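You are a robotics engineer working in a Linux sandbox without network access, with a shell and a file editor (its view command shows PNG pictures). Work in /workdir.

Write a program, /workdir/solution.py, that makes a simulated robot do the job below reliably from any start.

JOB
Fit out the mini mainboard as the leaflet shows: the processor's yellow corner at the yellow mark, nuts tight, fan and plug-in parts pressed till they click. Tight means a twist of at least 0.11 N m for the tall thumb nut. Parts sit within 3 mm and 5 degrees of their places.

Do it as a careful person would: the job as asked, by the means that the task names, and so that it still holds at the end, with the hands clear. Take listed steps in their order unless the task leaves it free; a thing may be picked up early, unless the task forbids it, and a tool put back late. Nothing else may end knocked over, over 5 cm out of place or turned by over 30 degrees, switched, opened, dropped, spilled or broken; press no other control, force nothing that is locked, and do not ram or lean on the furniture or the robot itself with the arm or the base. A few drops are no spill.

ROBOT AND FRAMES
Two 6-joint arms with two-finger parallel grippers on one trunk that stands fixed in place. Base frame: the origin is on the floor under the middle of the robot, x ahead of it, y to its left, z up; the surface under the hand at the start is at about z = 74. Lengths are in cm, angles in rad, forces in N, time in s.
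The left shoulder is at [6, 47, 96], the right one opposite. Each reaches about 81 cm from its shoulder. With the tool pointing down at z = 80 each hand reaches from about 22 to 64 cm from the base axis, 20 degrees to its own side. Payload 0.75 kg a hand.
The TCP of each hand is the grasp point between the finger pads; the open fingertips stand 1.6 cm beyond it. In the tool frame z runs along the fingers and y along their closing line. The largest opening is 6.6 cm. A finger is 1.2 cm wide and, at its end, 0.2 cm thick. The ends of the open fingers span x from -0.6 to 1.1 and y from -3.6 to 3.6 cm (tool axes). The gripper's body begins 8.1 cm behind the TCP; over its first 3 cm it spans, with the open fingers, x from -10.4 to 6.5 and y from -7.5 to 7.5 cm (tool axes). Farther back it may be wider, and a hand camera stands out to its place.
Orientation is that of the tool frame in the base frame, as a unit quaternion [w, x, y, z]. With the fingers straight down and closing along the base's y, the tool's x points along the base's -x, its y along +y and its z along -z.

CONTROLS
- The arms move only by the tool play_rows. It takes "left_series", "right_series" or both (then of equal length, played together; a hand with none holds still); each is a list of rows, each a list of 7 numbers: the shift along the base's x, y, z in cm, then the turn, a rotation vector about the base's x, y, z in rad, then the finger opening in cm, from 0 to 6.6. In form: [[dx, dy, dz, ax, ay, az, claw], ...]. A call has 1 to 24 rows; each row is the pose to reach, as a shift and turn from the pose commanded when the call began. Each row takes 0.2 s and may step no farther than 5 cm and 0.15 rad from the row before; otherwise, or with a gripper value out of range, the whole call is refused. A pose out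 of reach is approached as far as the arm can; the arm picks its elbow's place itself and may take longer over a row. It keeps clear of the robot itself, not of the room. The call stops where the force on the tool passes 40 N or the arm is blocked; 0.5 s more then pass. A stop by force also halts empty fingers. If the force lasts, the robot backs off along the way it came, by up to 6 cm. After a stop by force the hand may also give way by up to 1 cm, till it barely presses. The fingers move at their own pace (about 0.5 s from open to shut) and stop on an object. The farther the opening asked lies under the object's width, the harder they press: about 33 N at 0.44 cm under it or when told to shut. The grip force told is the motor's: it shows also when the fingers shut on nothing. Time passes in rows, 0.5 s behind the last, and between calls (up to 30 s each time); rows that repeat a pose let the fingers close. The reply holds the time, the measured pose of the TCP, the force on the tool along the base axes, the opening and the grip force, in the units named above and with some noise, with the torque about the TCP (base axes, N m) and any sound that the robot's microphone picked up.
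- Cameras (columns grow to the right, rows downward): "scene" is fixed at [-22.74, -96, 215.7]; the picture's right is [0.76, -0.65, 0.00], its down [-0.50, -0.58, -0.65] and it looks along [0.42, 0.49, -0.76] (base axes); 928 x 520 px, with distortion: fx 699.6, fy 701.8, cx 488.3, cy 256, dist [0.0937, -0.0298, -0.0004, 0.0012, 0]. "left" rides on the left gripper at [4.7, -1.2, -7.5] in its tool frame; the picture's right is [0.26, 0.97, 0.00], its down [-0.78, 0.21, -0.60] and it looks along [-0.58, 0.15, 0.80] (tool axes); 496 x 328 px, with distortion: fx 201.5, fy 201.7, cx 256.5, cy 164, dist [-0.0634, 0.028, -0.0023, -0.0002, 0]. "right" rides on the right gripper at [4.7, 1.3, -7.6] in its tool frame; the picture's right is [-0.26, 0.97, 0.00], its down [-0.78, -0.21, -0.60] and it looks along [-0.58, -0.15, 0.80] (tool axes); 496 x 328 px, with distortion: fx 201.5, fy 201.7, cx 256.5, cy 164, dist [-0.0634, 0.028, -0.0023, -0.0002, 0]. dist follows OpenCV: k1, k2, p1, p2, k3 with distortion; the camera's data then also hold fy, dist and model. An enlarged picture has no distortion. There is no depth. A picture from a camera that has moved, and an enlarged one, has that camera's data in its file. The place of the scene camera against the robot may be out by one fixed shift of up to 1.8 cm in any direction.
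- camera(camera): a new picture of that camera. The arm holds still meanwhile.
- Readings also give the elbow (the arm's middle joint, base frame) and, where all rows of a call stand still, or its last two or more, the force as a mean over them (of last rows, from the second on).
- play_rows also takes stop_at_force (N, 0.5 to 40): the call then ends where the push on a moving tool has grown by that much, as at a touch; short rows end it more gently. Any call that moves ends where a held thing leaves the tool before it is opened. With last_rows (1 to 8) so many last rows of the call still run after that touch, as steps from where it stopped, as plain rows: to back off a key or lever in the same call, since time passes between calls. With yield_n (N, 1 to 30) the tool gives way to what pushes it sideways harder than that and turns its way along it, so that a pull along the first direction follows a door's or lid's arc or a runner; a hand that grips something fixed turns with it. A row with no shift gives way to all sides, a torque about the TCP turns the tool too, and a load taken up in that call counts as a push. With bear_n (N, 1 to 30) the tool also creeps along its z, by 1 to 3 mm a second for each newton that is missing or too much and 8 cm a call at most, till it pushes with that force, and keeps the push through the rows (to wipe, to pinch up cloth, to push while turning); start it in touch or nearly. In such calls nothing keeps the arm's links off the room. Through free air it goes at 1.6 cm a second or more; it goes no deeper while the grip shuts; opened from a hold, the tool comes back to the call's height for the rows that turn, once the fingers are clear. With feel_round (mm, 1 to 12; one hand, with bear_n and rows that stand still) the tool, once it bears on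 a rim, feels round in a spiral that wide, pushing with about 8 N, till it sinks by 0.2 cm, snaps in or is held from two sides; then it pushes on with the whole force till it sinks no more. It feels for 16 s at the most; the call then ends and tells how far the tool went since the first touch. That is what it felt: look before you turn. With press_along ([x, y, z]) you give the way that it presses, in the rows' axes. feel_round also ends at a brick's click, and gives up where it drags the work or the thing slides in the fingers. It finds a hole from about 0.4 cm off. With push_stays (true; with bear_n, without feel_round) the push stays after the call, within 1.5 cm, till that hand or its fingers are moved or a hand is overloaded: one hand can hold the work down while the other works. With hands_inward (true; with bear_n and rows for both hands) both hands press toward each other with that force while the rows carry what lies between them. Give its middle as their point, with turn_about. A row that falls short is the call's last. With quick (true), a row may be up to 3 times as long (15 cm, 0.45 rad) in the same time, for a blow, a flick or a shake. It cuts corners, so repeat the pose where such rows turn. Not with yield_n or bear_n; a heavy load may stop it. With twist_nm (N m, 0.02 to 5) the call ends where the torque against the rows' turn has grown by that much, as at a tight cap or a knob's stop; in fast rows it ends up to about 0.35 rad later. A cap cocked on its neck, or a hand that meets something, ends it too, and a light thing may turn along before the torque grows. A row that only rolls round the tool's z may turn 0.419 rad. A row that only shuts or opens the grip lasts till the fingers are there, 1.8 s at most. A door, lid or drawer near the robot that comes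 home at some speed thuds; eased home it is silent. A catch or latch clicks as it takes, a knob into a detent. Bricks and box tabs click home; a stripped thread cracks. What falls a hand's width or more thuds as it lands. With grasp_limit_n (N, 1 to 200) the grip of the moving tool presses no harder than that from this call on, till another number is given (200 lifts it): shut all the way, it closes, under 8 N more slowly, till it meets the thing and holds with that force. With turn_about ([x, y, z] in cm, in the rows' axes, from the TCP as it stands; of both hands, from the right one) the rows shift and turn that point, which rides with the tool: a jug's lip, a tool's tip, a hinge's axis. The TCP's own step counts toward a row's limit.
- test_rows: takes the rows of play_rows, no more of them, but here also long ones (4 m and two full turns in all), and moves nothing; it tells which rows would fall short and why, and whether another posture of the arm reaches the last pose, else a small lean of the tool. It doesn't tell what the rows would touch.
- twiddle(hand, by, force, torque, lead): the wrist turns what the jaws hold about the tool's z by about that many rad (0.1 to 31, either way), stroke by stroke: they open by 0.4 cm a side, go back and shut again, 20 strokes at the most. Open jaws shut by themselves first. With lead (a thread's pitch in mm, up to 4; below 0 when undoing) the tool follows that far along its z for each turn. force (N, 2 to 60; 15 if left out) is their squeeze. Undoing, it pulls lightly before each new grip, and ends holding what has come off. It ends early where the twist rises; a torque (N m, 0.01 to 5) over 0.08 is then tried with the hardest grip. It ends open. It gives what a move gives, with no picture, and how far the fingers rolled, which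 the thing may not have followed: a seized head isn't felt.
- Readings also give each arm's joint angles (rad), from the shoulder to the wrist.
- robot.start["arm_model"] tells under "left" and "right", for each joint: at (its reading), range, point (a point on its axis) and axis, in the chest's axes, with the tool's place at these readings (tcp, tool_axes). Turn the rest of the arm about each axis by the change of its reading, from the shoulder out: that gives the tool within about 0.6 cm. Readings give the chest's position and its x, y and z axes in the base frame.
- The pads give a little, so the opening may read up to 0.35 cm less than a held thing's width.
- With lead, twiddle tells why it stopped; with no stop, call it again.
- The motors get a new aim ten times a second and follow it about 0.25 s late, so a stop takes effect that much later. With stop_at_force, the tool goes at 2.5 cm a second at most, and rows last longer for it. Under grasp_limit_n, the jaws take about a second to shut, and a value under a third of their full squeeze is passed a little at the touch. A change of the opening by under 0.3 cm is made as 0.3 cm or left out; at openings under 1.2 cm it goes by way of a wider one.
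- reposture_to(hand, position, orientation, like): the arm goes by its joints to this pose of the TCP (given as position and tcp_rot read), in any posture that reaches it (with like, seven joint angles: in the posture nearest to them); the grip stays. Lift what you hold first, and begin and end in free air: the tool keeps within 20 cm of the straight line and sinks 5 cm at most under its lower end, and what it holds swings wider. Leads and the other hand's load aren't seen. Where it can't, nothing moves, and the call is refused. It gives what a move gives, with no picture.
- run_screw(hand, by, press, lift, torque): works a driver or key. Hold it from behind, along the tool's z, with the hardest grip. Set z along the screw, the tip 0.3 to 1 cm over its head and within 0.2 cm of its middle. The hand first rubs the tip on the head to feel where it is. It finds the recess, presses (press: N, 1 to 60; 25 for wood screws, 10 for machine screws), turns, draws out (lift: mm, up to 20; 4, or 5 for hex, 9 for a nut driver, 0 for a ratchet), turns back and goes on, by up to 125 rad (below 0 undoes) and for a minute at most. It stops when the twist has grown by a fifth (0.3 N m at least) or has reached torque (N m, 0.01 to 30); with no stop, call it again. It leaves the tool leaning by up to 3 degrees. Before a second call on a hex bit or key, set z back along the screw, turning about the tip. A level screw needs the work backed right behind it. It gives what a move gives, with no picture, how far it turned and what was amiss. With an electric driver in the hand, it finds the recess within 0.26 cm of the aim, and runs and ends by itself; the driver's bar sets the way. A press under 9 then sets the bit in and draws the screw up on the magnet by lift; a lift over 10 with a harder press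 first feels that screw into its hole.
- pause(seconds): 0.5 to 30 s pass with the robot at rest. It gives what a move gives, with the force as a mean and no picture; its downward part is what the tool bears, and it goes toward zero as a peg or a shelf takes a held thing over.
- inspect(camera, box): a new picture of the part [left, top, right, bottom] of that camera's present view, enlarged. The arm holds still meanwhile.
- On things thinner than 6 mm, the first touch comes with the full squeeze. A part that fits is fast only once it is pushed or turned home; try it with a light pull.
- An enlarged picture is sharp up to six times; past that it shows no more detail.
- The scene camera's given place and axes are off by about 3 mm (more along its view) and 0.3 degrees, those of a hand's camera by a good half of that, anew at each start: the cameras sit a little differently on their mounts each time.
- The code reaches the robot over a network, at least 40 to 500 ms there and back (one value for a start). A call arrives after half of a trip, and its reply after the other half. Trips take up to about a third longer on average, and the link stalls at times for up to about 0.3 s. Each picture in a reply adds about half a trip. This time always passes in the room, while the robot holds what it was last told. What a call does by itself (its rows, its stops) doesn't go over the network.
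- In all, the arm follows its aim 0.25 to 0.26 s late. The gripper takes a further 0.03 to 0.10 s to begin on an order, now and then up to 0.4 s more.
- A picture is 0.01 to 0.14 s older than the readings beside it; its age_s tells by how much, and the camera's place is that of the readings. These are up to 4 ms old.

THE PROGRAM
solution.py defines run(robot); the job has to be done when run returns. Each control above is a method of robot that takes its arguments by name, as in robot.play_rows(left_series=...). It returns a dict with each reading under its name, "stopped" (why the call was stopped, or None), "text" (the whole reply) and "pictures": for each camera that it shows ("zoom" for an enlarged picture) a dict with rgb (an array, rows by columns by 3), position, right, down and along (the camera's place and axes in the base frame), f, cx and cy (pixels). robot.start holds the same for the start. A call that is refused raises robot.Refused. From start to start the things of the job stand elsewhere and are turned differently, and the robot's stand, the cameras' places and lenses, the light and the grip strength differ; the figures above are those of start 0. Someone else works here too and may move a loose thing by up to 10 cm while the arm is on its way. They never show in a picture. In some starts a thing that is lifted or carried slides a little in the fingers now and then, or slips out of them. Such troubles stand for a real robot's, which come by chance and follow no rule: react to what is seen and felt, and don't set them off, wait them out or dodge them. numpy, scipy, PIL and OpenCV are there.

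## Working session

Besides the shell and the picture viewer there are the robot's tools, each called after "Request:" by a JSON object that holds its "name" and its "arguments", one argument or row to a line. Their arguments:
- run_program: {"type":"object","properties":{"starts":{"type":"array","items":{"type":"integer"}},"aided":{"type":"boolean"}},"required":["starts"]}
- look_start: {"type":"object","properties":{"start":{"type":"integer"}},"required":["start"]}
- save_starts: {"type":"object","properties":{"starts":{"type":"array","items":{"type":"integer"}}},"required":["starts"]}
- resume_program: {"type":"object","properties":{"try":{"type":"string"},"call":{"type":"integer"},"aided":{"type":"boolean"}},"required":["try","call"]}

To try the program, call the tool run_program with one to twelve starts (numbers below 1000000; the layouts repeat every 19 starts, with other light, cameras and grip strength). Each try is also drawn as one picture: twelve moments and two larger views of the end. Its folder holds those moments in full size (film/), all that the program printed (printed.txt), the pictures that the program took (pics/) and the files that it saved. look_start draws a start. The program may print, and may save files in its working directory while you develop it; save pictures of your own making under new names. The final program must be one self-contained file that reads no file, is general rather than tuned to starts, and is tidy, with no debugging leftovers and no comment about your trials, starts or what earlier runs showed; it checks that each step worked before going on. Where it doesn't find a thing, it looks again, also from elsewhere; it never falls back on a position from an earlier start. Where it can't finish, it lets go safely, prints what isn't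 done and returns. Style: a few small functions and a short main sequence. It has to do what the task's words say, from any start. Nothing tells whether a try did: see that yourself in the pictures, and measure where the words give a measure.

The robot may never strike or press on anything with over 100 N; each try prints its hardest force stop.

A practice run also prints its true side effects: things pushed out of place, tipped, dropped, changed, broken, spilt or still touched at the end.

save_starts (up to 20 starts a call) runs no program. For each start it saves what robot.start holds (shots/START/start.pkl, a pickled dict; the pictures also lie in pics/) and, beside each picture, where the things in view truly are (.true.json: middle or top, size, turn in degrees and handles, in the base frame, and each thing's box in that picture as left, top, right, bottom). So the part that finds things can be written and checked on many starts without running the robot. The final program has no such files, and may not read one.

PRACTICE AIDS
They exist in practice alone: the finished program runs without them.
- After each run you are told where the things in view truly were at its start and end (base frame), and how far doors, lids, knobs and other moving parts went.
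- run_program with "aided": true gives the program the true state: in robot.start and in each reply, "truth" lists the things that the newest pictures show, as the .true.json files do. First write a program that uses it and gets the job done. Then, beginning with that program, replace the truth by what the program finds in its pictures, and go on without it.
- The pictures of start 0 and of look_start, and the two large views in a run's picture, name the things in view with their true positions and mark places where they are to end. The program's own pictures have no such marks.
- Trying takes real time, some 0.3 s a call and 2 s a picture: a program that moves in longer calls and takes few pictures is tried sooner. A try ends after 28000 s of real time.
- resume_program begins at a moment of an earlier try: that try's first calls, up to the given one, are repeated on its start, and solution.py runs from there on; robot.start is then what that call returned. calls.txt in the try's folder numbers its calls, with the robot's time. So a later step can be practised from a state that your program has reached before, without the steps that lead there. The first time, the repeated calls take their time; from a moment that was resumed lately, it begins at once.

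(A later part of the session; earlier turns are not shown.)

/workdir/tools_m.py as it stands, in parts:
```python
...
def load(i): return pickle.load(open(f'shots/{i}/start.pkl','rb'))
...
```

```bash
cd /workdir/runs/005_start3; head -72 printed.txt | cut -c1-330; head -8 calls.txt | cut -c1-200; ls pics; python3 -c "
import cv2,numpy as np,glob
a=[cv2.resize(cv2.imread(n),(744,492)) for n in sorted(glob.glob('pics/*.png'))[3:]]
cv2.imwrite('/workdir/tmp/a.png',np.vstack([np.hstack(a[i:i+2]) for i in (0,2,4)]))
"
```

```text
t 1.2 real 0.88 cmd [34.  4. 92.] err [-0.15  0.51  0.08] [ 0.5  0.1 -0.3] F [-2.7, 3.7, -0.7] None []
time: 1.2
left_position: [33.85, 4.51, 92.08]
left_tcp_rot: [-0.001, 0.003, 1.0, 0.004]
left_force: [-2.7, 3.7, -0.7]
left_torque: [0.06, -0.02, -0.04]
left_width: 6.59
left_grasp_force: 0.1
left_joint angles: [0.991, 0.583, 0.0, 1.18, -0.002, 1.388, 0.984]
left_elbow: [17.79, 29.0, 117.79]
right_position: [40.75, -28.83, 97.99]
right_tcp_rot: [-0.01, -0.001, 1.0, -0.005]
right_force: [-1.5, 0.0, 0.1]
right_torque: [0.04, -0.03, -0.06]
right_width: 6.59
right_grasp_force: 0.0
right_joint angles: [0.482, 0.154, 0.0, 1.644, 0.0, 1.368, 0.478]
right_elbow: [15.3, -42.2, 124.7]
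left joints allow a turn about the tool's z of: [4.014, -1.92]
chest position: [-0.01, -0.01, 95.99]
chest axes: [[1.0, 0.0, 0.0], [0.0, 1.0, 0.0], [0.0, 0.0, 1.0]]
dict_keys(['stopped', 'text', 'time', 'left_position', 'left_tcp_rot', 'left_force', 'left_torque', 'left_width', 'left_grasp_force', 'left_joint angles', 'left_elbow', 'right_position', 'right_tcp_rot', 'right_force', 'right_torque', 'right_width', 'right_grasp_force', 'right_joint angles', 'right_elbow', "left joints allow a t
1.0245716571807861 taken dict_keys(['stopped', 'text', 'taken', 'pictures'])
0.650754451751709 1.92 times; it has an f, cx and cy of its own {'position': array([29.11,  3.19, 99.62]), 'right': array([-0.2506,  0.9681,  0.0059]), 'down': array([0.777 , 0.1975, 0.5977]), 'along': array([ 0.5774,  0.1544, -0.8017]), 'f': 387.5, 'cx': 264.9, 'cy': 244.9, 'age_s': 0.043, 'rgb': (324, 496, 3)}
t 2.7 real 0.88 cmd [37.  3. 83.] err [-0.66  0.58  0.13] [0.3 0.2 0. ] F [-2.5, 3.7, -0.8] None []
t 3.7 real 0.66 cmd [37.1  3.  83. ] err [-0.63  0.42  0.06] [ 0.2  0.1 -0.1] F [-3.1, 3.8, 0.2] None []
t 4.4 real 0.62 cmd [37.2  3.  83. ] err [-0.6   0.33  0.11] [ 0.2  0.1 -0.1] F [-3.3, 4.4, 0.7] None []
t 5.2 real 0.48 cmd [37.3  3.  83. ] err [-0.66  0.28  0.08] [ 0.2  0.1 -0.1] F [-3.0, 4.0, 0.2] None []
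t 6.0 real 1.29 cmd [37.4  3.  83. ] err [-0.58  0.26  0.09] [ 0.2  0.1 -0.1] F [-2.0, 3.7, 0.3] None []
t 6.7 real 0.57 cmd [37.5  3.  83. ] err [-0.51  0.25  0.08] [ 0.1  0.  -0.1] F [-2.3, 4.5, -0.1] None []
t 7.5 real 0.63 cmd [37.6  3.  83. ] err [-0.51  0.22  0.1 ] [ 0.2  0.1 -0.1] F [-2.9, 4.9, 0.6] None []
t 8.2 real 0.57 cmd [37.7  3.  83. ] err [-0.52  0.16  0.05] [ 0.2  0.1 -0.1] F [-3.2, 4.4, 0.7] None []
t 9.0 real 0.57 cmd [37.8  3.  83. ] err [-0.44  0.29  0.02] [ 0.2  0.1 -0.1] F [-3.4, 4.7, -0.2] None []
t 9.8 real 0.48 cmd [37.9  3.  83. ] err [-0.37  0.3  -0.03] [ 0.2  0.1 -0.1] F [-3.9, 4.6, 0.6] None []
t 10.5 real 0.53 cmd [38.  3. 83.] err [-0.38  0.25  0.04] [ 0.2  0.1 -0.1] F [-2.5, 4.7, 0.4] None []
t 11.3 real 1.41 cmd [38.1  3.  83. ] err [-0.4  0.2  0.1] [ 0.2  0.1 -0.1] F [-4.1, 4.7, 1.2] None []
t 12.1 real 0.62 cmd [38.2  3.  83. ] err [-0.45  0.26  0.1 ] [ 0.2  0.1 -0.1] F [-2.9, 3.7, 0.9] None []
t 12.8 real 0.5 cmd [38.1  3.  83. ] err [-0.33  0.25  0.1 ] [ 0.2  0.1 -0.1] F [-1.4, 2.3, 0.9] None []
t 13.6 real 0.53 cmd [38.  3. 83.] err [-0.22  0.24  0.1 ] [ 0.2  0.1 -0.1] F [-1.6, 1.2, -1.1] None []
t 14.3 real 0.46 cmd [37.9  3.  83. ] err [-0.1   0.22  0.1 ] [ 0.1  0.1 -0.1] F [-1.4, 0.3, -0.2] None []
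t 15.1 real 0.48 cmd [37.8  3.  83. ] err [0.02 0.17 0.07] [ 0.  -0.1 -0.1] F [1.9, -2.4, 0.1] None []
t 15.9 real 0.54 cmd [37.7  3.  83. ] err [ 0.06  0.27 -0.13] [ 0.1  0.  -0.1] F [1.9, -1.9, 0.8] None []
t 16.6 real 1.21 cmd [37.6  3.  83. ] err [ 0.09  0.36 -0.22] [ 0.2  0.1 -0.1] F [2.1, -2.9, -0.4] None []
t 17.4 real 0.53 cmd [37.5  3.  83. ] err [ 0.11  0.46 -0.43] [ 0.2  0.2 -0.1] F [3.5, -3.0, -0.1] None []
t 18.1 real 0.6 cmd [37.4  3.  83. ] err [ 0.13  0.43 -0.48] [ 0.5  0.2 -0.2] F [3.2, -3.4, 0.2] None []
t 18.9 real 0.56 cmd [37.3  3.  83. ] err [ 0.1   0.41 -0.56] [ 0.5  0.2 -0.2] F [2.3, -3.8, -0.3] None []
t 19.7 real 0.53 cmd [37.2  3.  83. ] err [ 0.07  0.48 -0.71] [ 0.6  0.3 -0.2] F [3.3, -4.5, -1.5] None []
t 20.4 real 0.57 cmd [37.1  3.  83. ] err [ 0.03  0.48 -0.77] [ 0.7  0.5 -0.2] F [3.3, -4.0, -0.4] None []
t 21.2 real 0.5 cmd [37.  3. 83.] err [ 0.    0.46 -0.88] [ 0.8  0.5 -0.2] F [4.5, -4.8, -0.9] None []
t 22.0 real 1.29 cmd [37.   3.1 83. ] err [-0.05  0.39 -0.93] [ 0.8  0.6 -0.2] F [3.4, -4.7, -1.6] None []
t 22.7 real 0.54 cmd [37.   3.2 83. ] err [-0.09  0.33 -0.99] [ 0.8  0.6 -0.2] F [3.8, -5.2, -0.8] None []
t 23.5 real 0.52 cmd [37.   3.3 83. ] err [-0.12  0.27 -1.02] [ 0.9  0.6 -0.2] F [4.1, -4.1, -1.3] None []
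t 24.2 real 0.52 cmd [37.   3.4 83. ] err [-0.18  0.25 -1.07] [ 0.9  0.6 -0.2] F [4.5, -4.9, -1.1] None []
t 25.0 real 0.6 cmd [37.   3.5 83. ] err [-0.22  0.19 -1.02] [ 0.8  0.6 -0.2] F [3.4, -5.3, -0.4] None []
t 25.8 real 0.53 cmd [37.   3.6 83. ] err [-0.26  0.18 -1.02] [ 0.8  0.6 -0.2] F [4.4, -5.3, -0.8] None []
t 26.5 real 0.56 cmd [37.   3.7 83. ] err [-0.34  0.2  -0.96] [ 0.8  0.6 -0.2] F [3.2, -4.5, -1.5] None []
t 27.3 real 1.29 cmd [37.   3.8 83. ] err [-0.38  0.17 -0.97] [ 0.8  0.6 -0.2] F [3.1, -4.5, -1.5] None []
t 28.1 real 0.65 cmd [37.   3.8 83.1] err [-0.37  0.17 -1.02] [ 0.7  0.5 -0.2] F [2.2, -3.9, -1.1] None []
t 28.8 real 0.58 cmd [37.   3.8 83.2] err [-0.39  0.29 -1.03] [ 0.9  0.6 -0.1] F [2.2, -2.0, -0.7] None []
t 29.6 real 0.54 cmd [37.   3.8 83.3] err [-0.41  0.33 -1.11] [ 1.   0.7 -0.1] F [1.6, -2.5, -0.8] None []
t 30.3 real 0.63 cmd [37.   3.8 83.4] err [-0.42  0.35 -1.1 ] [ 1.   0.7 -0.1] F [2.1, -2.5, -1.1] None []
t 31.1 real 0.57 cmd [37.   3.8 83.5] err [-0.49  0.41 -1.17] [ 1.3  0.9 -0.1] F [-0.2, -0.9, -1.4] None []
t 31.9 real 0.62 cmd [37.   3.8 83.6] err [-0.43  0.41 -1.09] [ 1.1  0.8 -0.1] F [1.8, -2.5, -2.1] None []
t 32.6 real 1.3 cmd [37.   3.8 83.7] err [-0.44  0.44 -1.16] [ 1.1  0.8 -0.1] F [1.9, -1.9, -1.8] None []
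t 33.4 real 0.52 cmd [37.   3.8 83.8] err [-0.52  0.49 -1.23] [ 1.3  1.  -0.1] F [-0.1, 0.0, -2.0] None []
t 34.1 real 0.49 cmd [37.   3.8 83.9] err [-0.51  0.48 -1.3 ] [ 1.3  0.9 -0.1] F [-0.1, -0.6, -1.7] None []
t 34.9 real 0.5 cmd [37.   3.8 84. ] err [-0.48  0.47 -1.28] [ 1.1  0.9 -0.1] F [0.9, -2.0, -1.7] None []
t 35.7 real 0.54 cmd [37.   3.8 84.1] err [-0.51  0.5  -1.31] [ 1.1  0.9 -0.1] F [0.8, -1.0, -0.6] None []
t 36.4 real 0.48 cmd [37.   3.8 84.2] err [-0.5   0.49 -1.33] [ 1.1  0.9 -0.1] F [0.2, -1.1, -0.8] None []
t 37.2 real 0.49 cmd [37.   3.8 84.1] err [-0.5   0.49 -1.19] [ 1.3  0.9 -0.1] F [-0.6, 1.1, -0.9] None []
t 38.0 real 1.41 cmd [37.   3.8 84. ] err [-0.48  0.49 -1.06] [ 1.1  0.9 -0.1] F [-1.1, 0.2, -1.8] None []
t 38.7 real 0.46 cmd [37.   3.8 83.9] err [-0.42  0.4  -0.95] [ 1.   0.7 -0.1] F [1.2, -1.7, -1.0] None []
1 1.2 s play_rows
2 1.2 s camera
3 1.3 s inspect
4 2.7 s play_rows
5 2.8 s camera
6 2.9 s inspect
7 3.7 s play_rows
8 4.4 s play_rows
000_left.json
000_left.png
000_right.json
000_right.png
000_scene.json
000_scene.png
002_left.json
002_left.png
003_zoom.json
003_zoom.png
005_left.json
005_left.png
006_zoom.json
006_zoom.png
074_left.json
074_left.png
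075_zoom.json
075_zoom.png
```

View /workdir/tmp/a.png

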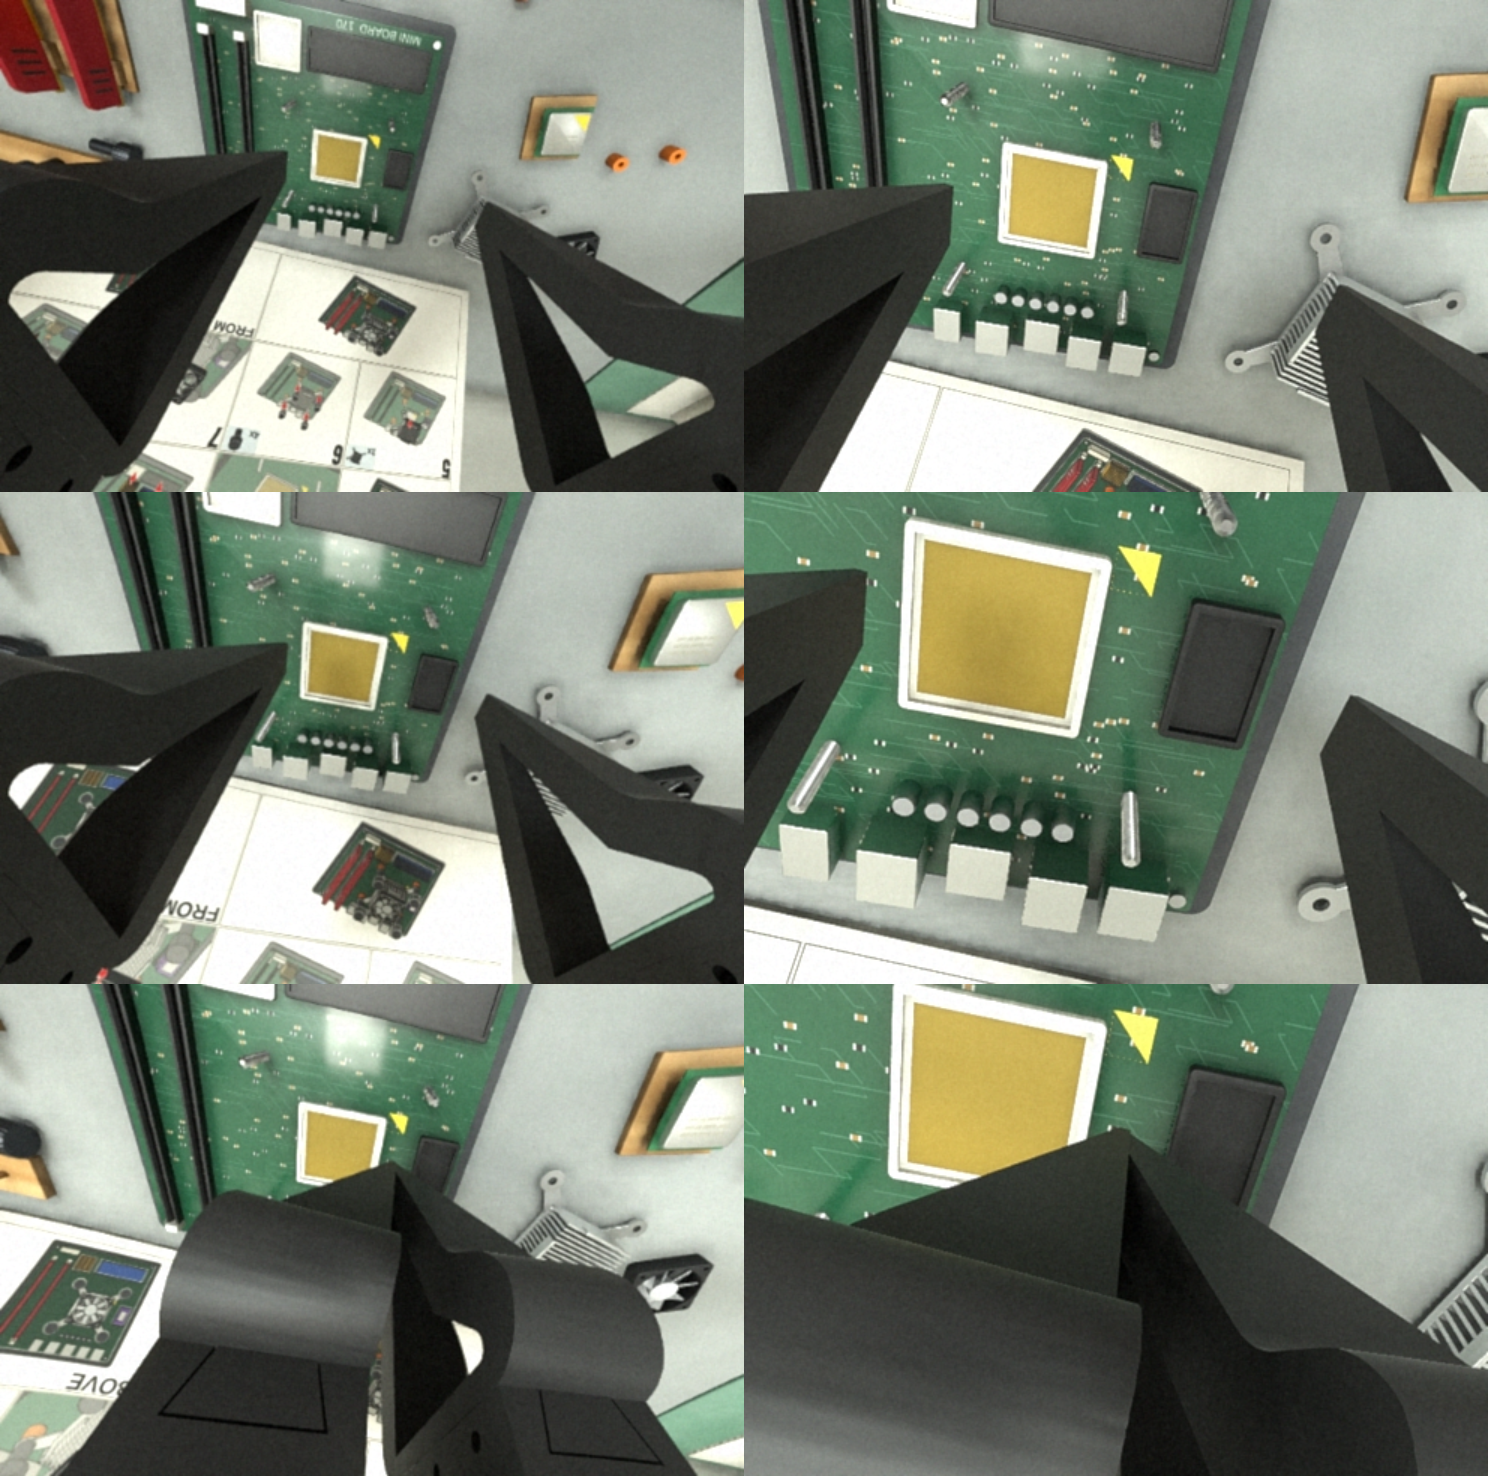

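```bash
cd /workdir
cat > kin.py <<'E'
import numpy as np
from scipy.spatial.transform import Rotation as Ro
def Rq(q): return Ro.from_quat([q[1],q[2],q[3],q[0]]).as_matrix()
def rot(v): return Ro.from_rotvec(v).as_matrix()
def Rx(a): return rot([a,0,0])
def Ry(a): return rot([0,a,0])
def Rz(a): return rot([0,0,a])
DOWN=np.diag([-1.,1,-1])
SH={'left':np.array([6,47,96.]),'right':np.array([6,-47,96.])}
SG={'left':np.array([-1,1,1,-1,1,-1]),'right':np.ones(6)}
def joints(r,side): return np.delete(r[side+'_joint angles'],2)*SG[side]
def fk(side,q,L=19.98):
    R=Rz(q[0])@Ry(q[1]); p=SH[side]+R@[5.955,0,30]
    R=R@Ry(q[2]-np.pi/2); p=p+R@[30,0,0]
    R=R@Rx(q[3])@Ry(q[4])@Rx(q[5]); p=p+R@[L,0,0]
    return p,R@Ry(np.pi/2)
def ik(side,p,R,L=19.98,roll=0):
    w=p-R[:,2]*L-SH[side]; q0=np.arctan2(w[1],w[0]); r=np.hypot(w[0],w[1]); d=np.hypot(r,w[2])
    a=np.hypot(5.955,30); o=np.arctan2(5.955,30)
    bend=np.arccos(np.clip((d*d-a*a-900)/(60*a),-1,1))
    q1=np.arctan2(r,w[2])-np.arctan2(30*np.sin(bend),a+30*np.cos(bend))-o; q2=bend+o
    M=(Rz(q0)@Ry(q1+q2-np.pi/2)).T@R@Ry(-np.pi/2)
    q4=np.arccos(np.clip(M[0,0],-1,1)); q3=np.arctan2(M[1,0],-M[2,0]); q5=np.arctan2(M[0,1],M[0,2])
    return np.array([q0,q1,q2,q3,q4,q5])
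E
python3 -c "
from kin import *; from tools_m import *
for i in range(0,19,3):
  s=load(i)
  for side in ('left','right'):
    m=s['arm_model'][side]; q=np.delete(m['at'],2)*SG[side]
    p,R=fk(side,q); print((p-m['tcp']-[0,0,96]).round(3), np.degrees(Ro.from_matrix(R@np.array(m['tool_axes'])).as_rotvec()).round(2), (ik(side,p,R)-q).round(4), (p-s[side+'_position']).round(2), (q/(2*np.pi/4096)).round(2))
"
cat > solution.py <<'E'
import sys; sys.path.insert(0,'/workdir')
from kin import *
import cv2, pickle
def proj(p,X):
    d=np.array(X)-p['position']; x=d@p['right']/(d@p['along']); y=d@p['down']/(d@p['along']); r=x*x+y*y; k=1+p['dist'][0]*r+p['dist'][1]*r*r
    return np.array([p['cx']+p['f']*x*k,p['cy']+p['f']*y*k])
def run(robot):
    s=robot.start
    for side,y in (('left',60),('right',-60)):
        robot.reposture_to(hand=side,position=[25,y,112],orientation=[0,0,1,0])
    r=robot.camera(camera='scene'); p=r['pictures']['scene']; out=[]
    print(r['truth'])
    T=r['truth']['things'] if isinstance(r['truth'],dict) else r['truth']
    for t in T:
        pts=[t['centre']]
        if 'mainboard' in t['name']: pts=[np.array(t['centre'])+[a,b,-1] for a in (-4.5,4.5) for b in (-4.5,4.5)]+pts
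        for k,c in enumerate(pts):
            u=proj(p,c); h=78 if k<4 else 150
            try: z=robot.inspect(camera='scene',box=[int(u[0]-h),int(u[1]-h*.56),int(u[0]+h),int(u[1]+h*.56)])['pictures']['zoom']
            except robot.Refused as e: print(e); continue
            out.append((t,z))
    pickle.dump(out,open('zooms.pkl','wb'))
E
```

```text
[-0.007  0.004 -0.012] [-0.    0.05 -0.04] [ 0. -0.  0. -0. -0.  0.] [ 0.   -0.01 -0.  ] [-684.72  164.18  787.68   -1.59 1111.04 -681.98]
[-0.004  0.002 -0.002] [-0.01  0.05  0.04] [-0. -0.  0.  0. -0.  0.] [-0.01 -0.02 -0.  ] [4.7684e+02 1.4415e+02 9.3162e+02 4.6000e-01 9.8543e+02 4.7366e+02]
[-0.008  0.002 -0.01 ] [ 0.    0.06 -0.04] [-0. -0.  0.  0. -0. -0.] [-0.02  0.01 -0.01] [-611.67  292.98  795.88   -0.    975.19 -607.8 ]
[-0.01  -0.007 -0.009] [-0.    0.05  0.04] [ 0. -0.  0.  0. -0.  0.] [ 0.01 -0.01 -0.02] [ 3.13570e+02  1.00130e+02  1.07224e+03 -1.02000e+00  8.89630e+02
  3.12210e+02]
[-0.013 -0.001  0.003] [-0.    0.04 -0.05] [-0. -0.  0.  0.  0.  0.] [-0.01  0.02 -0.01] [-5.71850e+02  8.81800e+01  9.48110e+02 -3.40000e-01  1.02651e+03
 -5.69460e+02]
[-0.002  0.003  0.001] [0.01 0.04 0.05] [ 0. -0.  0.  0.  0.  0.] [-0.    0.   -0.01] [5.1530e+02 2.9491e+02 8.4583e+02 3.4000e-01 9.2240e+02 5.1132e+02]
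[-0.005  0.005 -0.009] [-0.    0.05 -0.04] [ 0. -0.  0. -0. -0. -0.] [0.   0.   0.01] [-5.92100e+02  1.98770e+02  8.38540e+02  1.10000e-01  1.02559e+03
 -5.88910e+02]
[-0.013 -0.003 -0.006] [-0.01  0.05  0.04] [ 0. -0.  0. -0. -0.  0.] [-0.01 -0.01 -0.01] [ 6.8835e+02  1.7943e+02  7.5503e+02 -6.8000e-01  1.1256e+03  6.8494e+02]
[-0.005  0.005 -0.004] [-0.01  0.05 -0.04] [-0. -0.  0.  0. -0. -0.] [-0.02  0.    0.01] [-7.23740e+02  4.46800e+02  3.67960e+02 -6.80000e-01  1.24871e+03
 -7.20780e+02]
[-0.005  0.001 -0.003] [0.   0.05 0.05] [ 0. -0.  0. -0. -0.  0.] [ 0.   -0.01 -0.  ] [ 2.15040e+02 -3.55000e+01  1.25485e+03  1.10000e-01  8.41160e+02
  2.13220e+02]
[-0.011  0.007 -0.011] [ 0.01  0.05 -0.04] [-0. -0.  0. -0. -0.  0.] [-0.01  0.02 -0.02] [-6.0951e+02  2.8740e+02  8.1453e+02 -4.6000e-01  9.6244e+02 -6.0655e+02]
[-0.008  0.    -0.007] [-0.    0.05  0.05] [ 0. -0.  0. -0. -0. -0.] [ 0.   -0.01 -0.01] [5.71170e+02 8.02200e+01 9.35820e+02 4.60000e-01 1.04619e+03 5.68090e+02]
[-0.011 -0.006 -0.006] [-0.    0.05 -0.05] [ 0.  0. -0.  0.  0.  0.] [-0.02 -0.02 -0.02] [-5.90850e+02  1.93870e+02  8.25110e+02  1.10000e-01  1.04402e+03
 -5.87430e+02]
[-0.011  0.001  0.002] [0.   0.04 0.05] [ 0. -0.  0.  0. -0.  0.] [-0.01  0.    0.  ] [3.6227e+02 2.1914e+02 9.1580e+02 3.4000e-01 9.2866e+02 3.5886e+02]
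```

Request:
{"name": "run_program", "arguments": {
  "starts": [8,15,18],
  "aided": true
}}

```text
start 8: the program ran to its end; ended at 10 s after 23 calls; force stops 0; side effects: none; picture: runs/006_start8/film.png
truly, at the start (base frame, cm): green mainboard middle [46.0, 1.0, 76.0], turned -90.0 degrees; processor middle [36.3, 15.3, 75.7], turned -81.0 degrees; low cooler middle [39.1, 39.2, 75.5], turned 22.0 degrees; orange spacer middle [33.4, 1.2, 74.6], turned -109.0 degrees; orange spacer middle [52.7, 15.9, 74.6], turned 119.0 degrees; orange spacer middle [49.3, 16.3, 74.6], turned -116.0 degrees; orange spacer middle [64.3, 32.6, 74.6], turned -122.0 degrees; tall thumb nut middle [52.5, -16.3, 75.0], turned -114.0 degrees; tall thumb nut middle [54.9, -26.8, 75.8], turned -20.0 degrees; tall thumb nut middle [41.4, -23.5, 75.0], turned 141.0 degrees; tall thumb nut middle [63.1, -36.1, 75.0], turned -178.0 degrees; red memory module middle [42.7, -11.9, 76.2], turned -90.0 degrees; red memory module middle [42.7, -16.1, 76.2], turned -90.0 degrees; small fan middle [39.6, 24.8, 74.6], turned 80.0 degrees; blue drive middle [69.6, -25.2, 74.6], turned -123.0 degrees; gold heat sink middle [36.2, -20.8, 74.8], turned 23.0 degrees
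truly, at the end (base frame, cm): green mainboard middle [46.0, 1.0, 76.0], turned -90.0 degrees; processor middle [36.3, 15.3, 75.7], turned -81.0 degrees; low cooler middle [39.1, 39.2, 75.5], turned 22.0 degrees; orange spacer middle [33.4, 1.2, 74.6], turned -109.0 degrees; orange spacer middle [52.7, 15.9, 74.6], turned 119.0 degrees; orange spacer middle [49.3, 16.3, 74.6], turned -116.0 degrees; orange spacer middle [64.3, 32.6, 74.6], turned -122.0 degrees; tall thumb nut middle [52.5, -16.3, 75.0], turned -114.0 degrees; tall thumb nut middle [54.9, -26.8, 75.8], turned -20.0 degrees; tall thumb nut middle [41.4, -23.5, 75.0], turned 141.0 degrees; tall thumb nut middle [63.1, -36.1, 75.0], turned -178.0 degrees; red memory module middle [42.7, -11.9, 76.2], turned -90.0 degrees; red memory module middle [42.7, -16.1, 76.2], turned -90.0 degrees; small fan middle [39.6, 24.8, 74.6], turned 80.0 degrees; blue drive middle [69.6, -25.2, 74.6], turned -123.0 degrees; gold heat sink middle [36.2, -20.8, 74.8], turned 23.0 degrees
[{'name': 'green mainboard', 'centre': [46.0, 1.0, 76.0], 'size': [18.6, 18.6, 4.0], 'yaw': -90.0, 'tilt': 0, 'foot_top_z': [74.0, 78.0]}, {'name': 'processor', 'centre': [36.3, 15.3, 75.7], 'size': [3.8, 3.8, 0.6], 'yaw': -81.0, 'tilt': 0, 'foot_top_z': [75.4, 76.0]}, {'name': 'low cooler', 'centre': [39.1, 39.2, 75.5], 'size': [8.9, 8.8, 3.0], 'yaw': 22.0, 'tilt': 0, 'foot_top_z': [74.0, 77.0]}, {'name': 'orange spacer', 'centre': [33.4, 1.2, 74.6], 'size': [1.2, 1.2, 1.2], 'yaw': -109.0, 'tilt': 0, 'foot_top_z': [74.0, 75.2]}, {'name': 'orange spacer', 'centre': [52.7, 15.9, 74.6], 'size': [1.2, 1.2, 1.2], 'yaw': 119.0, 'tilt': 0, 'foot_top_z': [74.0, 75.2]}, {'name': 'orange spacer', 'centre': [49.3, 16.3, 74.6], 'size': [1.2, 1.2, 1.2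], 'yaw': -116.0, 'tilt': 0, 'foot_top_z': [74.0, 75.2]}, {'name': 'orange spacer', 'centre': [64.3, 32.6, 74.6], 'size': [1.2, 1.2, 1.2], 'yaw': -122.0, 'tilt': 0, 'foot_top_z': [74.0, 75.2]}, {'name': 'tall thumb nut', 'centre': [52.5, -16.3, 75.0], 'size': [2.0, 2.0, 3.3], 'yaw': -114.0, 'tilt': 90, 'foot_top_z': [74.0, 76.0]}, {'name': 'tall thumb nut', 'centre': [54.9, -26.8, 75.8], 'size': [2.0, 2.0, 3.3], 'yaw': -20.0, 'tilt': 90, 'foot_top_z': [74.8, 76.8]}, {'name': 'tall thumb nut', 'centre': [41.4, -23.5, 75.0], 'size': [2.0, 2.0, 3.3], 'yaw': 141.0, 'tilt': 90, 'foot_top_z': [74.0, 76.0]}, {'name': 'tall thumb nut', 'centre': [63.1, -36.1, 75.0], 'size': [2.0, 2.0, 3.3], 'yaw': -178.0, 'tilt': 90, 'foot_top_z': [74.0, 76.0]}, {'name': 'red memory module', 'centre': [42.7, -11.9, 76.2], 'size': [0.7, 13.3, 3.3], 'yaw': -90.0, 'tilt': 0, 'foot_top_z': [74.6, 77.9]}, {'name': 'red memory module', 'centre': [42.7, -16.1, 76.2], 'size': [0.7, 13.3, 3.3], 'yaw': -90.0, 'tilt': 0, 'foot_top_z': [74.6, 77.9]}, {'name': 'small fan', 'centre': [39.6, 24.8, 74.6], 'size': [5.0, 5.0, 1.2], 'yaw': 80.0, 'tilt': 0, 'foot_top_z': [74.0, 75.2]}, {'name': 'blue drive', 'centre': [69.6, -25.2, 74.6], 'size': [8.0, 2.2, 1.2], 'yaw': -123.0, 'tilt': 0, 'foot_top_z': [74.0, 75.2]}, {'name': 'gold heat sink', 'centre': [36.2, -20.8, 74.8], 'size': [2.6, 2.6, 1.7], 'yaw': 23.0, 'tilt': 0, 'foot_top_z': [74.0, 75.7]}]

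start 15: the program ran to its end; ended at 7 s after 23 calls; force stops 0; side effects: none; picture: runs/006_start15/film.png
truly, at the start (base frame, cm): green mainboard middle [53.4, 0.7, 76.0], turned -89.0 degrees; processor middle [39.7, 11.4, 75.7], turned -95.0 degrees; low cooler middle [52.8, 17.9, 75.5], turned -83.0 degrees; orange spacer middle [40.0, 5.6, 74.6], turned 129.0 degrees; orange spacer middle [54.2, 27.0, 74.6], turned -120.0 degrees; orange spacer middle [45.5, 38.4, 74.6], turned 166.0 degrees; orange spacer middle [43.9, 24.5, 74.6], turned -94.0 degrees; tall thumb nut middle [56.3, -11.0, 75.0], turned -32.0 degrees; tall thumb nut middle [60.3, -21.2, 76.4], turned -86.0 degrees; tall thumb nut middle [48.5, -36.7, 75.0], turned -106.0 degrees; tall thumb nut middle [60.3, -39.9, 75.0], turned -6.0 degrees; red memory module middle [50.3, -13.9, 76.2], turned -92.0 degrees; red memory module middle [50.1, -18.1, 76.2], turned -92.0 degrees; small fan middle [61.4, 29.6, 74.6], turned -65.0 degrees; blue drive middle [71.9, -33.3, 74.6], turned 68.0 degrees; gold heat sink middle [40.1, -8.5, 74.8], turned -119.0 degrees
truly, at the end (base frame, cm): green mainboard middle [53.4, 0.7, 76.0], turned -89.0 degrees; processor middle [39.7, 11.4, 75.7], turned -95.0 degrees; low cooler middle [52.8, 17.9, 75.5], turned -83.0 degrees; orange spacer middle [40.0, 5.6, 74.6], turned 129.0 degrees; orange spacer middle [54.2, 27.0, 74.6], turned -120.0 degrees; orange spacer middle [45.5, 38.4, 74.6], turned 166.0 degrees; orange spacer middle [43.9, 24.5, 74.6], turned -94.0 degrees; tall thumb nut middle [56.3, -11.0, 75.0], turned -32.0 degrees; tall thumb nut middle [60.3, -21.2, 76.4], turned -86.0 degrees; tall thumb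 nut middle [48.5, -36.7, 75.0], turned -106.0 degrees; tall thumb nut middle [60.3, -39.9, 75.0], turned -6.0 degrees; red memory module middle [50.3, -13.9, 76.2], turned -92.0 degrees; red memory module middle [50.1, -18.1, 76.2], turned -92.0 degrees; small fan middle [61.4, 29.6, 74.6], turned -65.0 degrees; blue drive middle [71.9, -33.3, 74.6], turned 68.0 degrees; gold heat sink middle [40.1, -8.5, 74.8], turned -119.0 degrees
[{'name': 'green mainboard', 'centre': [53.4, 0.7, 76.0], 'size': [18.6, 18.6, 4.0], 'yaw': -89.0, 'tilt': 0, 'foot_top_z': [74.0, 78.0]}, {'name': 'processor', 'centre': [39.7, 11.4, 75.7], 'size': [3.8, 3.8, 0.6], 'yaw': -95.0, 'tilt': 0, 'foot_top_z': [75.4, 76.0]}, {'name': 'low cooler', 'centre': [52.8, 17.9, 75.5], 'size': [8.9, 8.8, 3.0], 'yaw': -83.0, 'tilt': 0, 'foot_top_z': [74.0, 77.0]}, {'name': 'orange spacer', 'centre': [40.0, 5.6, 74.6], 'size': [1.2, 1.2, 1.2], 'yaw': 129.0, 'tilt': 0, 'foot_top_z': [74.0, 75.2]}, {'name': 'orange spacer', 'centre': [54.2, 27.0, 74.6], 'size': [1.2, 1.2, 1.2], 'yaw': -120.0, 'tilt': 0, 'foot_top_z': [74.0, 75.2]}, {'name': 'orange spacer', 'centre': [45.5, 38.4, 74.6], 'size': [1.2, 1.2, 1.2], 'yaw': 166.0, 'tilt': 0, 'foot_top_z': [74.0, 75.2]}, {'name': 'orange spacer', 'centre': [43.9, 24.5, 74.6], 'size': [1.2, 1.2, 1.2], 'yaw': -94.0, 'tilt': 0, 'foot_top_z': [74.0, 75.2]}, {'name': 'tall thumb nut', 'centre': [56.3, -11.0, 75.0], 'size': [2.0, 2.0, 3.3], 'yaw': -32.0, 'tilt': 90, 'foot_top_z': [73.7, 76.3]}, {'name': 'tall thumb nut', 'centre': [60.3, -21.2, 76.4], 'size': [2.0, 2.0, 3.3], 'yaw': -86.0, 'tilt': 0, 'foot_top_z': [74.8, 78.1]}, {'name': 'tall thumb nut', 'centre': [48.5, -36.7, 75.0], 'size': [2.0, 2.0, 3.3], 'yaw': -106.0, 'tilt': 90, 'foot_top_z': [74.0, 76.0]}, {'name':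 'tall thumb nut', 'centre': [60.3, -39.9, 75.0], 'size': [2.0, 2.0, 3.3], 'yaw': -6.0, 'tilt': 90, 'foot_top_z': [74.0, 76.0]}, {'name': 'red memory module', 'centre': [50.3, -13.9, 76.2], 'size': [0.7, 13.3, 3.3], 'yaw': -92.0, 'tilt': 0, 'foot_top_z': [74.6, 77.9]}, {'name': 'red memory module', 'centre': [50.1, -18.1, 76.2], 'size': [0.7, 13.3, 3.3], 'yaw': -92.0, 'tilt': 0, 'foot_top_z': [74.6, 77.9]}, {'name': 'small fan', 'centre': [61.4, 29.6, 74.6], 'size': [5.0, 5.0, 1.2], 'yaw': -65.0, 'tilt': 0, 'foot_top_z': [74.0, 75.2]}, {'name': 'blue drive', 'centre': [71.9, -33.3, 74.6], 'size': [8.0, 2.2, 1.2], 'yaw': 68.0, 'tilt': 0, 'foot_top_z': [74.0, 75.2]}, {'name': 'gold heat sink', 'centre': [40.1, -8.5, 74.8], 'size': [2.6, 2.6, 1.7], 'yaw': -119.0, 'tilt': 0, 'foot_top_z': [74.0, 75.7]}]

start 18: the program ran to its end; ended at 6 s after 23 calls; force stops 0; side effects: none; picture: runs/006_start18/film.png
truly, at the start (base frame, cm): green mainboard middle [47.0, -3.1, 76.0], turned -81.0 degrees; processor middle [38.1, 16.5, 75.7], turned -77.0 degrees; low cooler middle [48.2, 19.8, 75.5], turned -13.0 degrees; orange spacer middle [38.7, 26.1, 74.6], turned -2.0 degrees; orange spacer middle [37.0, 38.5, 74.6], turned 39.0 degrees; orange spacer middle [35.0, 22.2, 74.6], turned 173.0 degrees; orange spacer middle [48.9, 28.5, 74.6], turned -174.0 degrees; tall thumb nut middle [56.2, -17.3, 76.4], turned -90.0 degrees; tall thumb nut middle [47.7, -26.2, 75.0], turned -15.0 degrees; tall thumb nut middle [66.6, -26.8, 75.0], turned 67.0 degrees; tall thumb nut middle [69.3, -31.7, 75.0], turned -20.0 degrees; red memory module middle [42.7, -16.9, 76.2], turned -90.0 degrees; red memory module middle [42.7, -21.1, 76.2], turned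 -90.0 degrees; small fan middle [59.6, 36.6, 74.6], turned -55.0 degrees; blue drive middle [32.4, -19.5, 74.6], turned -100.0 degrees; gold heat sink middle [42.7, -38.7, 74.8], turned 157.0 degrees
truly, at the end (base frame, cm): green mainboard middle [47.0, -3.1, 76.0], turned -81.0 degrees; processor middle [38.1, 16.5, 75.7], turned -77.0 degrees; low cooler middle [48.2, 19.8, 75.5], turned -13.0 degrees; orange spacer middle [38.7, 26.1, 74.6], turned -2.0 degrees; orange spacer middle [37.0, 38.5, 74.6], turned 39.0 degrees; orange spacer middle [35.0, 22.2, 74.6], turned 173.0 degrees; orange spacer middle [48.9, 28.5, 74.6], turned -174.0 degrees; tall thumb nut middle [56.2, -17.3, 76.4], turned -90.0 degrees; tall thumb nut middle [47.7, -26.2, 75.0], turned -15.0 degrees; tall thumb nut middle [66.6, -26.8, 75.0], turned 67.0 degrees; tall thumb nut middle [69.3, -31.7, 75.0], turned -20.0 degrees; red memory module middle [42.7, -16.9, 76.2], turned -90.0 degrees; red memory module middle [42.7, -21.1, 76.2], turned -90.0 degrees; small fan middle [59.6, 36.6, 74.6], turned -55.0 degrees; blue drive middle [32.4, -19.5, 74.6], turned -100.0 degrees; gold heat sink middle [42.7, -38.7, 74.8], turned 157.0 degrees
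[{'name': 'green mainboard', 'centre': [47.0, -3.1, 76.0], 'size': [18.6, 18.6, 4.0], 'yaw': -81.0, 'tilt': 0, 'foot_top_z': [74.0, 78.0]}, {'name': 'processor', 'centre': [38.1, 16.5, 75.7], 'size': [3.8, 3.8, 0.6], 'yaw': -77.0, 'tilt': 0, 'foot_top_z': [75.4, 76.0]}, {'name': 'low cooler', 'centre': [48.2, 19.8, 75.5], 'size': [8.9, 8.8, 3.0], 'yaw': -13.0, 'tilt': 0, 'foot_top_z': [74.0, 77.0]}, {'name': 'orange spacer', 'centre': [38.7, 26.1, 74.6], 'size': [1.2, 1.2, 1.2], 'yaw': -2.0, 'tilt': 0, 'foot_top_z': [74.0, 75.2]}, {'name': 'orange spacer', 'centre': [37.0, 38.5, 74.6], 'size': [1.2, 1.2, 1.2], 'yaw': 39.0, 'tilt': 0, 'foot_top_z': [74.0, 75.2]}, {'name': 'orange spacer', 'centre': [35.0, 22.2, 74.6], 'size': [1.2, 1.2, 1.2], 'yaw': 173.0, 'tilt': 0, 'foot_top_z': [74.0, 75.2]}, {'name': 'orange spacer', 'centre': [48.9, 28.5, 74.6], 'size': [1.2, 1.2, 1.2], 'yaw': -174.0, 'tilt': 0, 'foot_top_z': [74.0, 75.2]}, {'name': 'tall thumb nut', 'centre': [56.2, -17.3, 76.4], 'size': [2.0, 2.0, 3.3], 'yaw': -90.0, 'tilt': 0, 'foot_top_z': [74.8, 78.1]}, {'name': 'tall thumb nut', 'centre': [47.7, -26.2, 75.0], 'size': [2.0, 2.0, 3.3], 'yaw': -15.0, 'tilt': 90, 'foot_top_z': [74.0, 76.0]}, {'name': 'tall thumb nut', 'centre': [66.6, -26.8, 75.0], 'size': [2.0, 2.0, 3.3], 'yaw': 67.0, 'tilt': 90, 'foot_top_z': [74.0, 76.0]}, {'name': 'tall thumb nut', 'centre': [69.3, -31.7, 75.0], 'size': [2.0, 2.0, 3.3], 'yaw': -20.0, 'tilt': 90, 'foot_top_z': [74.0, 76.0]}, {'name': 'red memory module', 'centre': [42.7, -16.9, 76.2], 'size': [0.7, 13.3, 3.3], 'yaw': -90.0, 'tilt': 0, 'foot_top_z': [74.6, 77.9]}, {'name': 'red memory module', 'centre': [42.7, -21.1, 76.2], 'size': [0.7, 13.3, 3.3], 'yaw': -90.0, 'tilt': 0, 'foot_top_z': [74.6, 77.9]}, {'name': 'small fan', 'centre':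 [59.6, 36.6, 74.6], 'size': [5.0, 5.0, 1.2], 'yaw': -55.0, 'tilt': 0, 'foot_top_z': [74.0, 75.2]}, {'name': 'blue drive', 'centre': [32.4, -19.5, 74.6], 'size': [8.0, 2.2, 1.2], 'yaw': -100.0, 'tilt': 0, 'foot_top_z': [74.0, 75.2]}, {'name': 'gold heat sink', 'centre': [42.7, -38.7, 74.8], 'size': [2.6, 2.6, 1.7], 'yaw': 157.0, 'tilt': 0, 'foot_top_z': [74.0, 75.7]}]
```

```bash
ls /workdir/runs
```

```text
002_start1
003_start3
004_start3
005_start3
006_start15
006_start18
006_start8
```

```bash
cd /workdir; python3 -c "
import pickle,cv2,numpy as np
Z=pickle.load(open('runs/006_start8/zooms.pkl','rb'))
z=Z[4][1]; print({k:v for k,v in z.items() if k!='rgb'})
def rect(z,c,yaw,h,half,s):
    g=(np.arange(int(2*half*s))+.5)/s-half; X,Y=np.meshgrid(g,-g); a=np.radians(yaw)
    P=np.stack([c[0]+X*np.cos(a)-Y*np.sin(a),c[1]+X*np.sin(a)+Y*np.cos(a),X*0+h],-1)-z['position']
    d=P@z['along']; u=z['cx']+z['f']*(P@z['right'])/d; v=z['cy']+z['f']*(P@z['down'])/d
    return cv2.remap(z['rgb'],u.astype('f'),v.astype('f'),cv2.INTER_CUBIC), (u>0)&(v>0)&(u<927)&(v<515)
im,_=rect(Z[4][1],[46,1],-90,75.1,10.5,60)
for k in range(4):
    i,m=rect(Z[k][1],[46,1],-90,75.1,10.5,60); im[m]=i[m]
cv2.imwrite('tmp/a.png',im[...,::-1])
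ims=[]
for st in (8,15):
  Z=pickle.load(open(f'runs/006_start{st}/zooms.pkl','rb'))
  seen=set()
  for t,z in Z[5:]:
    if t['name'] in seen: continue
    seen.add(t['name']); ims.append(cv2.resize(z['rgb'],(928,520))[80:440,234:694])
cv2.imwrite('tmp/b.png',np.vstack([np.hstack(ims[i:i+4]) for i in range(0,16,4)])[...,::-1])
"
```

```text
{'position': array([ 17.25,  23.01, 180.85]), 'right': array([-0.699 , -0.7151,  0.    ]), 'down': array([-0.6841,  0.6687, -0.2911]), 'along': array([ 0.2082, -0.2035, -0.9567]), 'f': 1848.9, 'cx': 538.4, 'cy': 323.7, 'age_s': 0.076}
```

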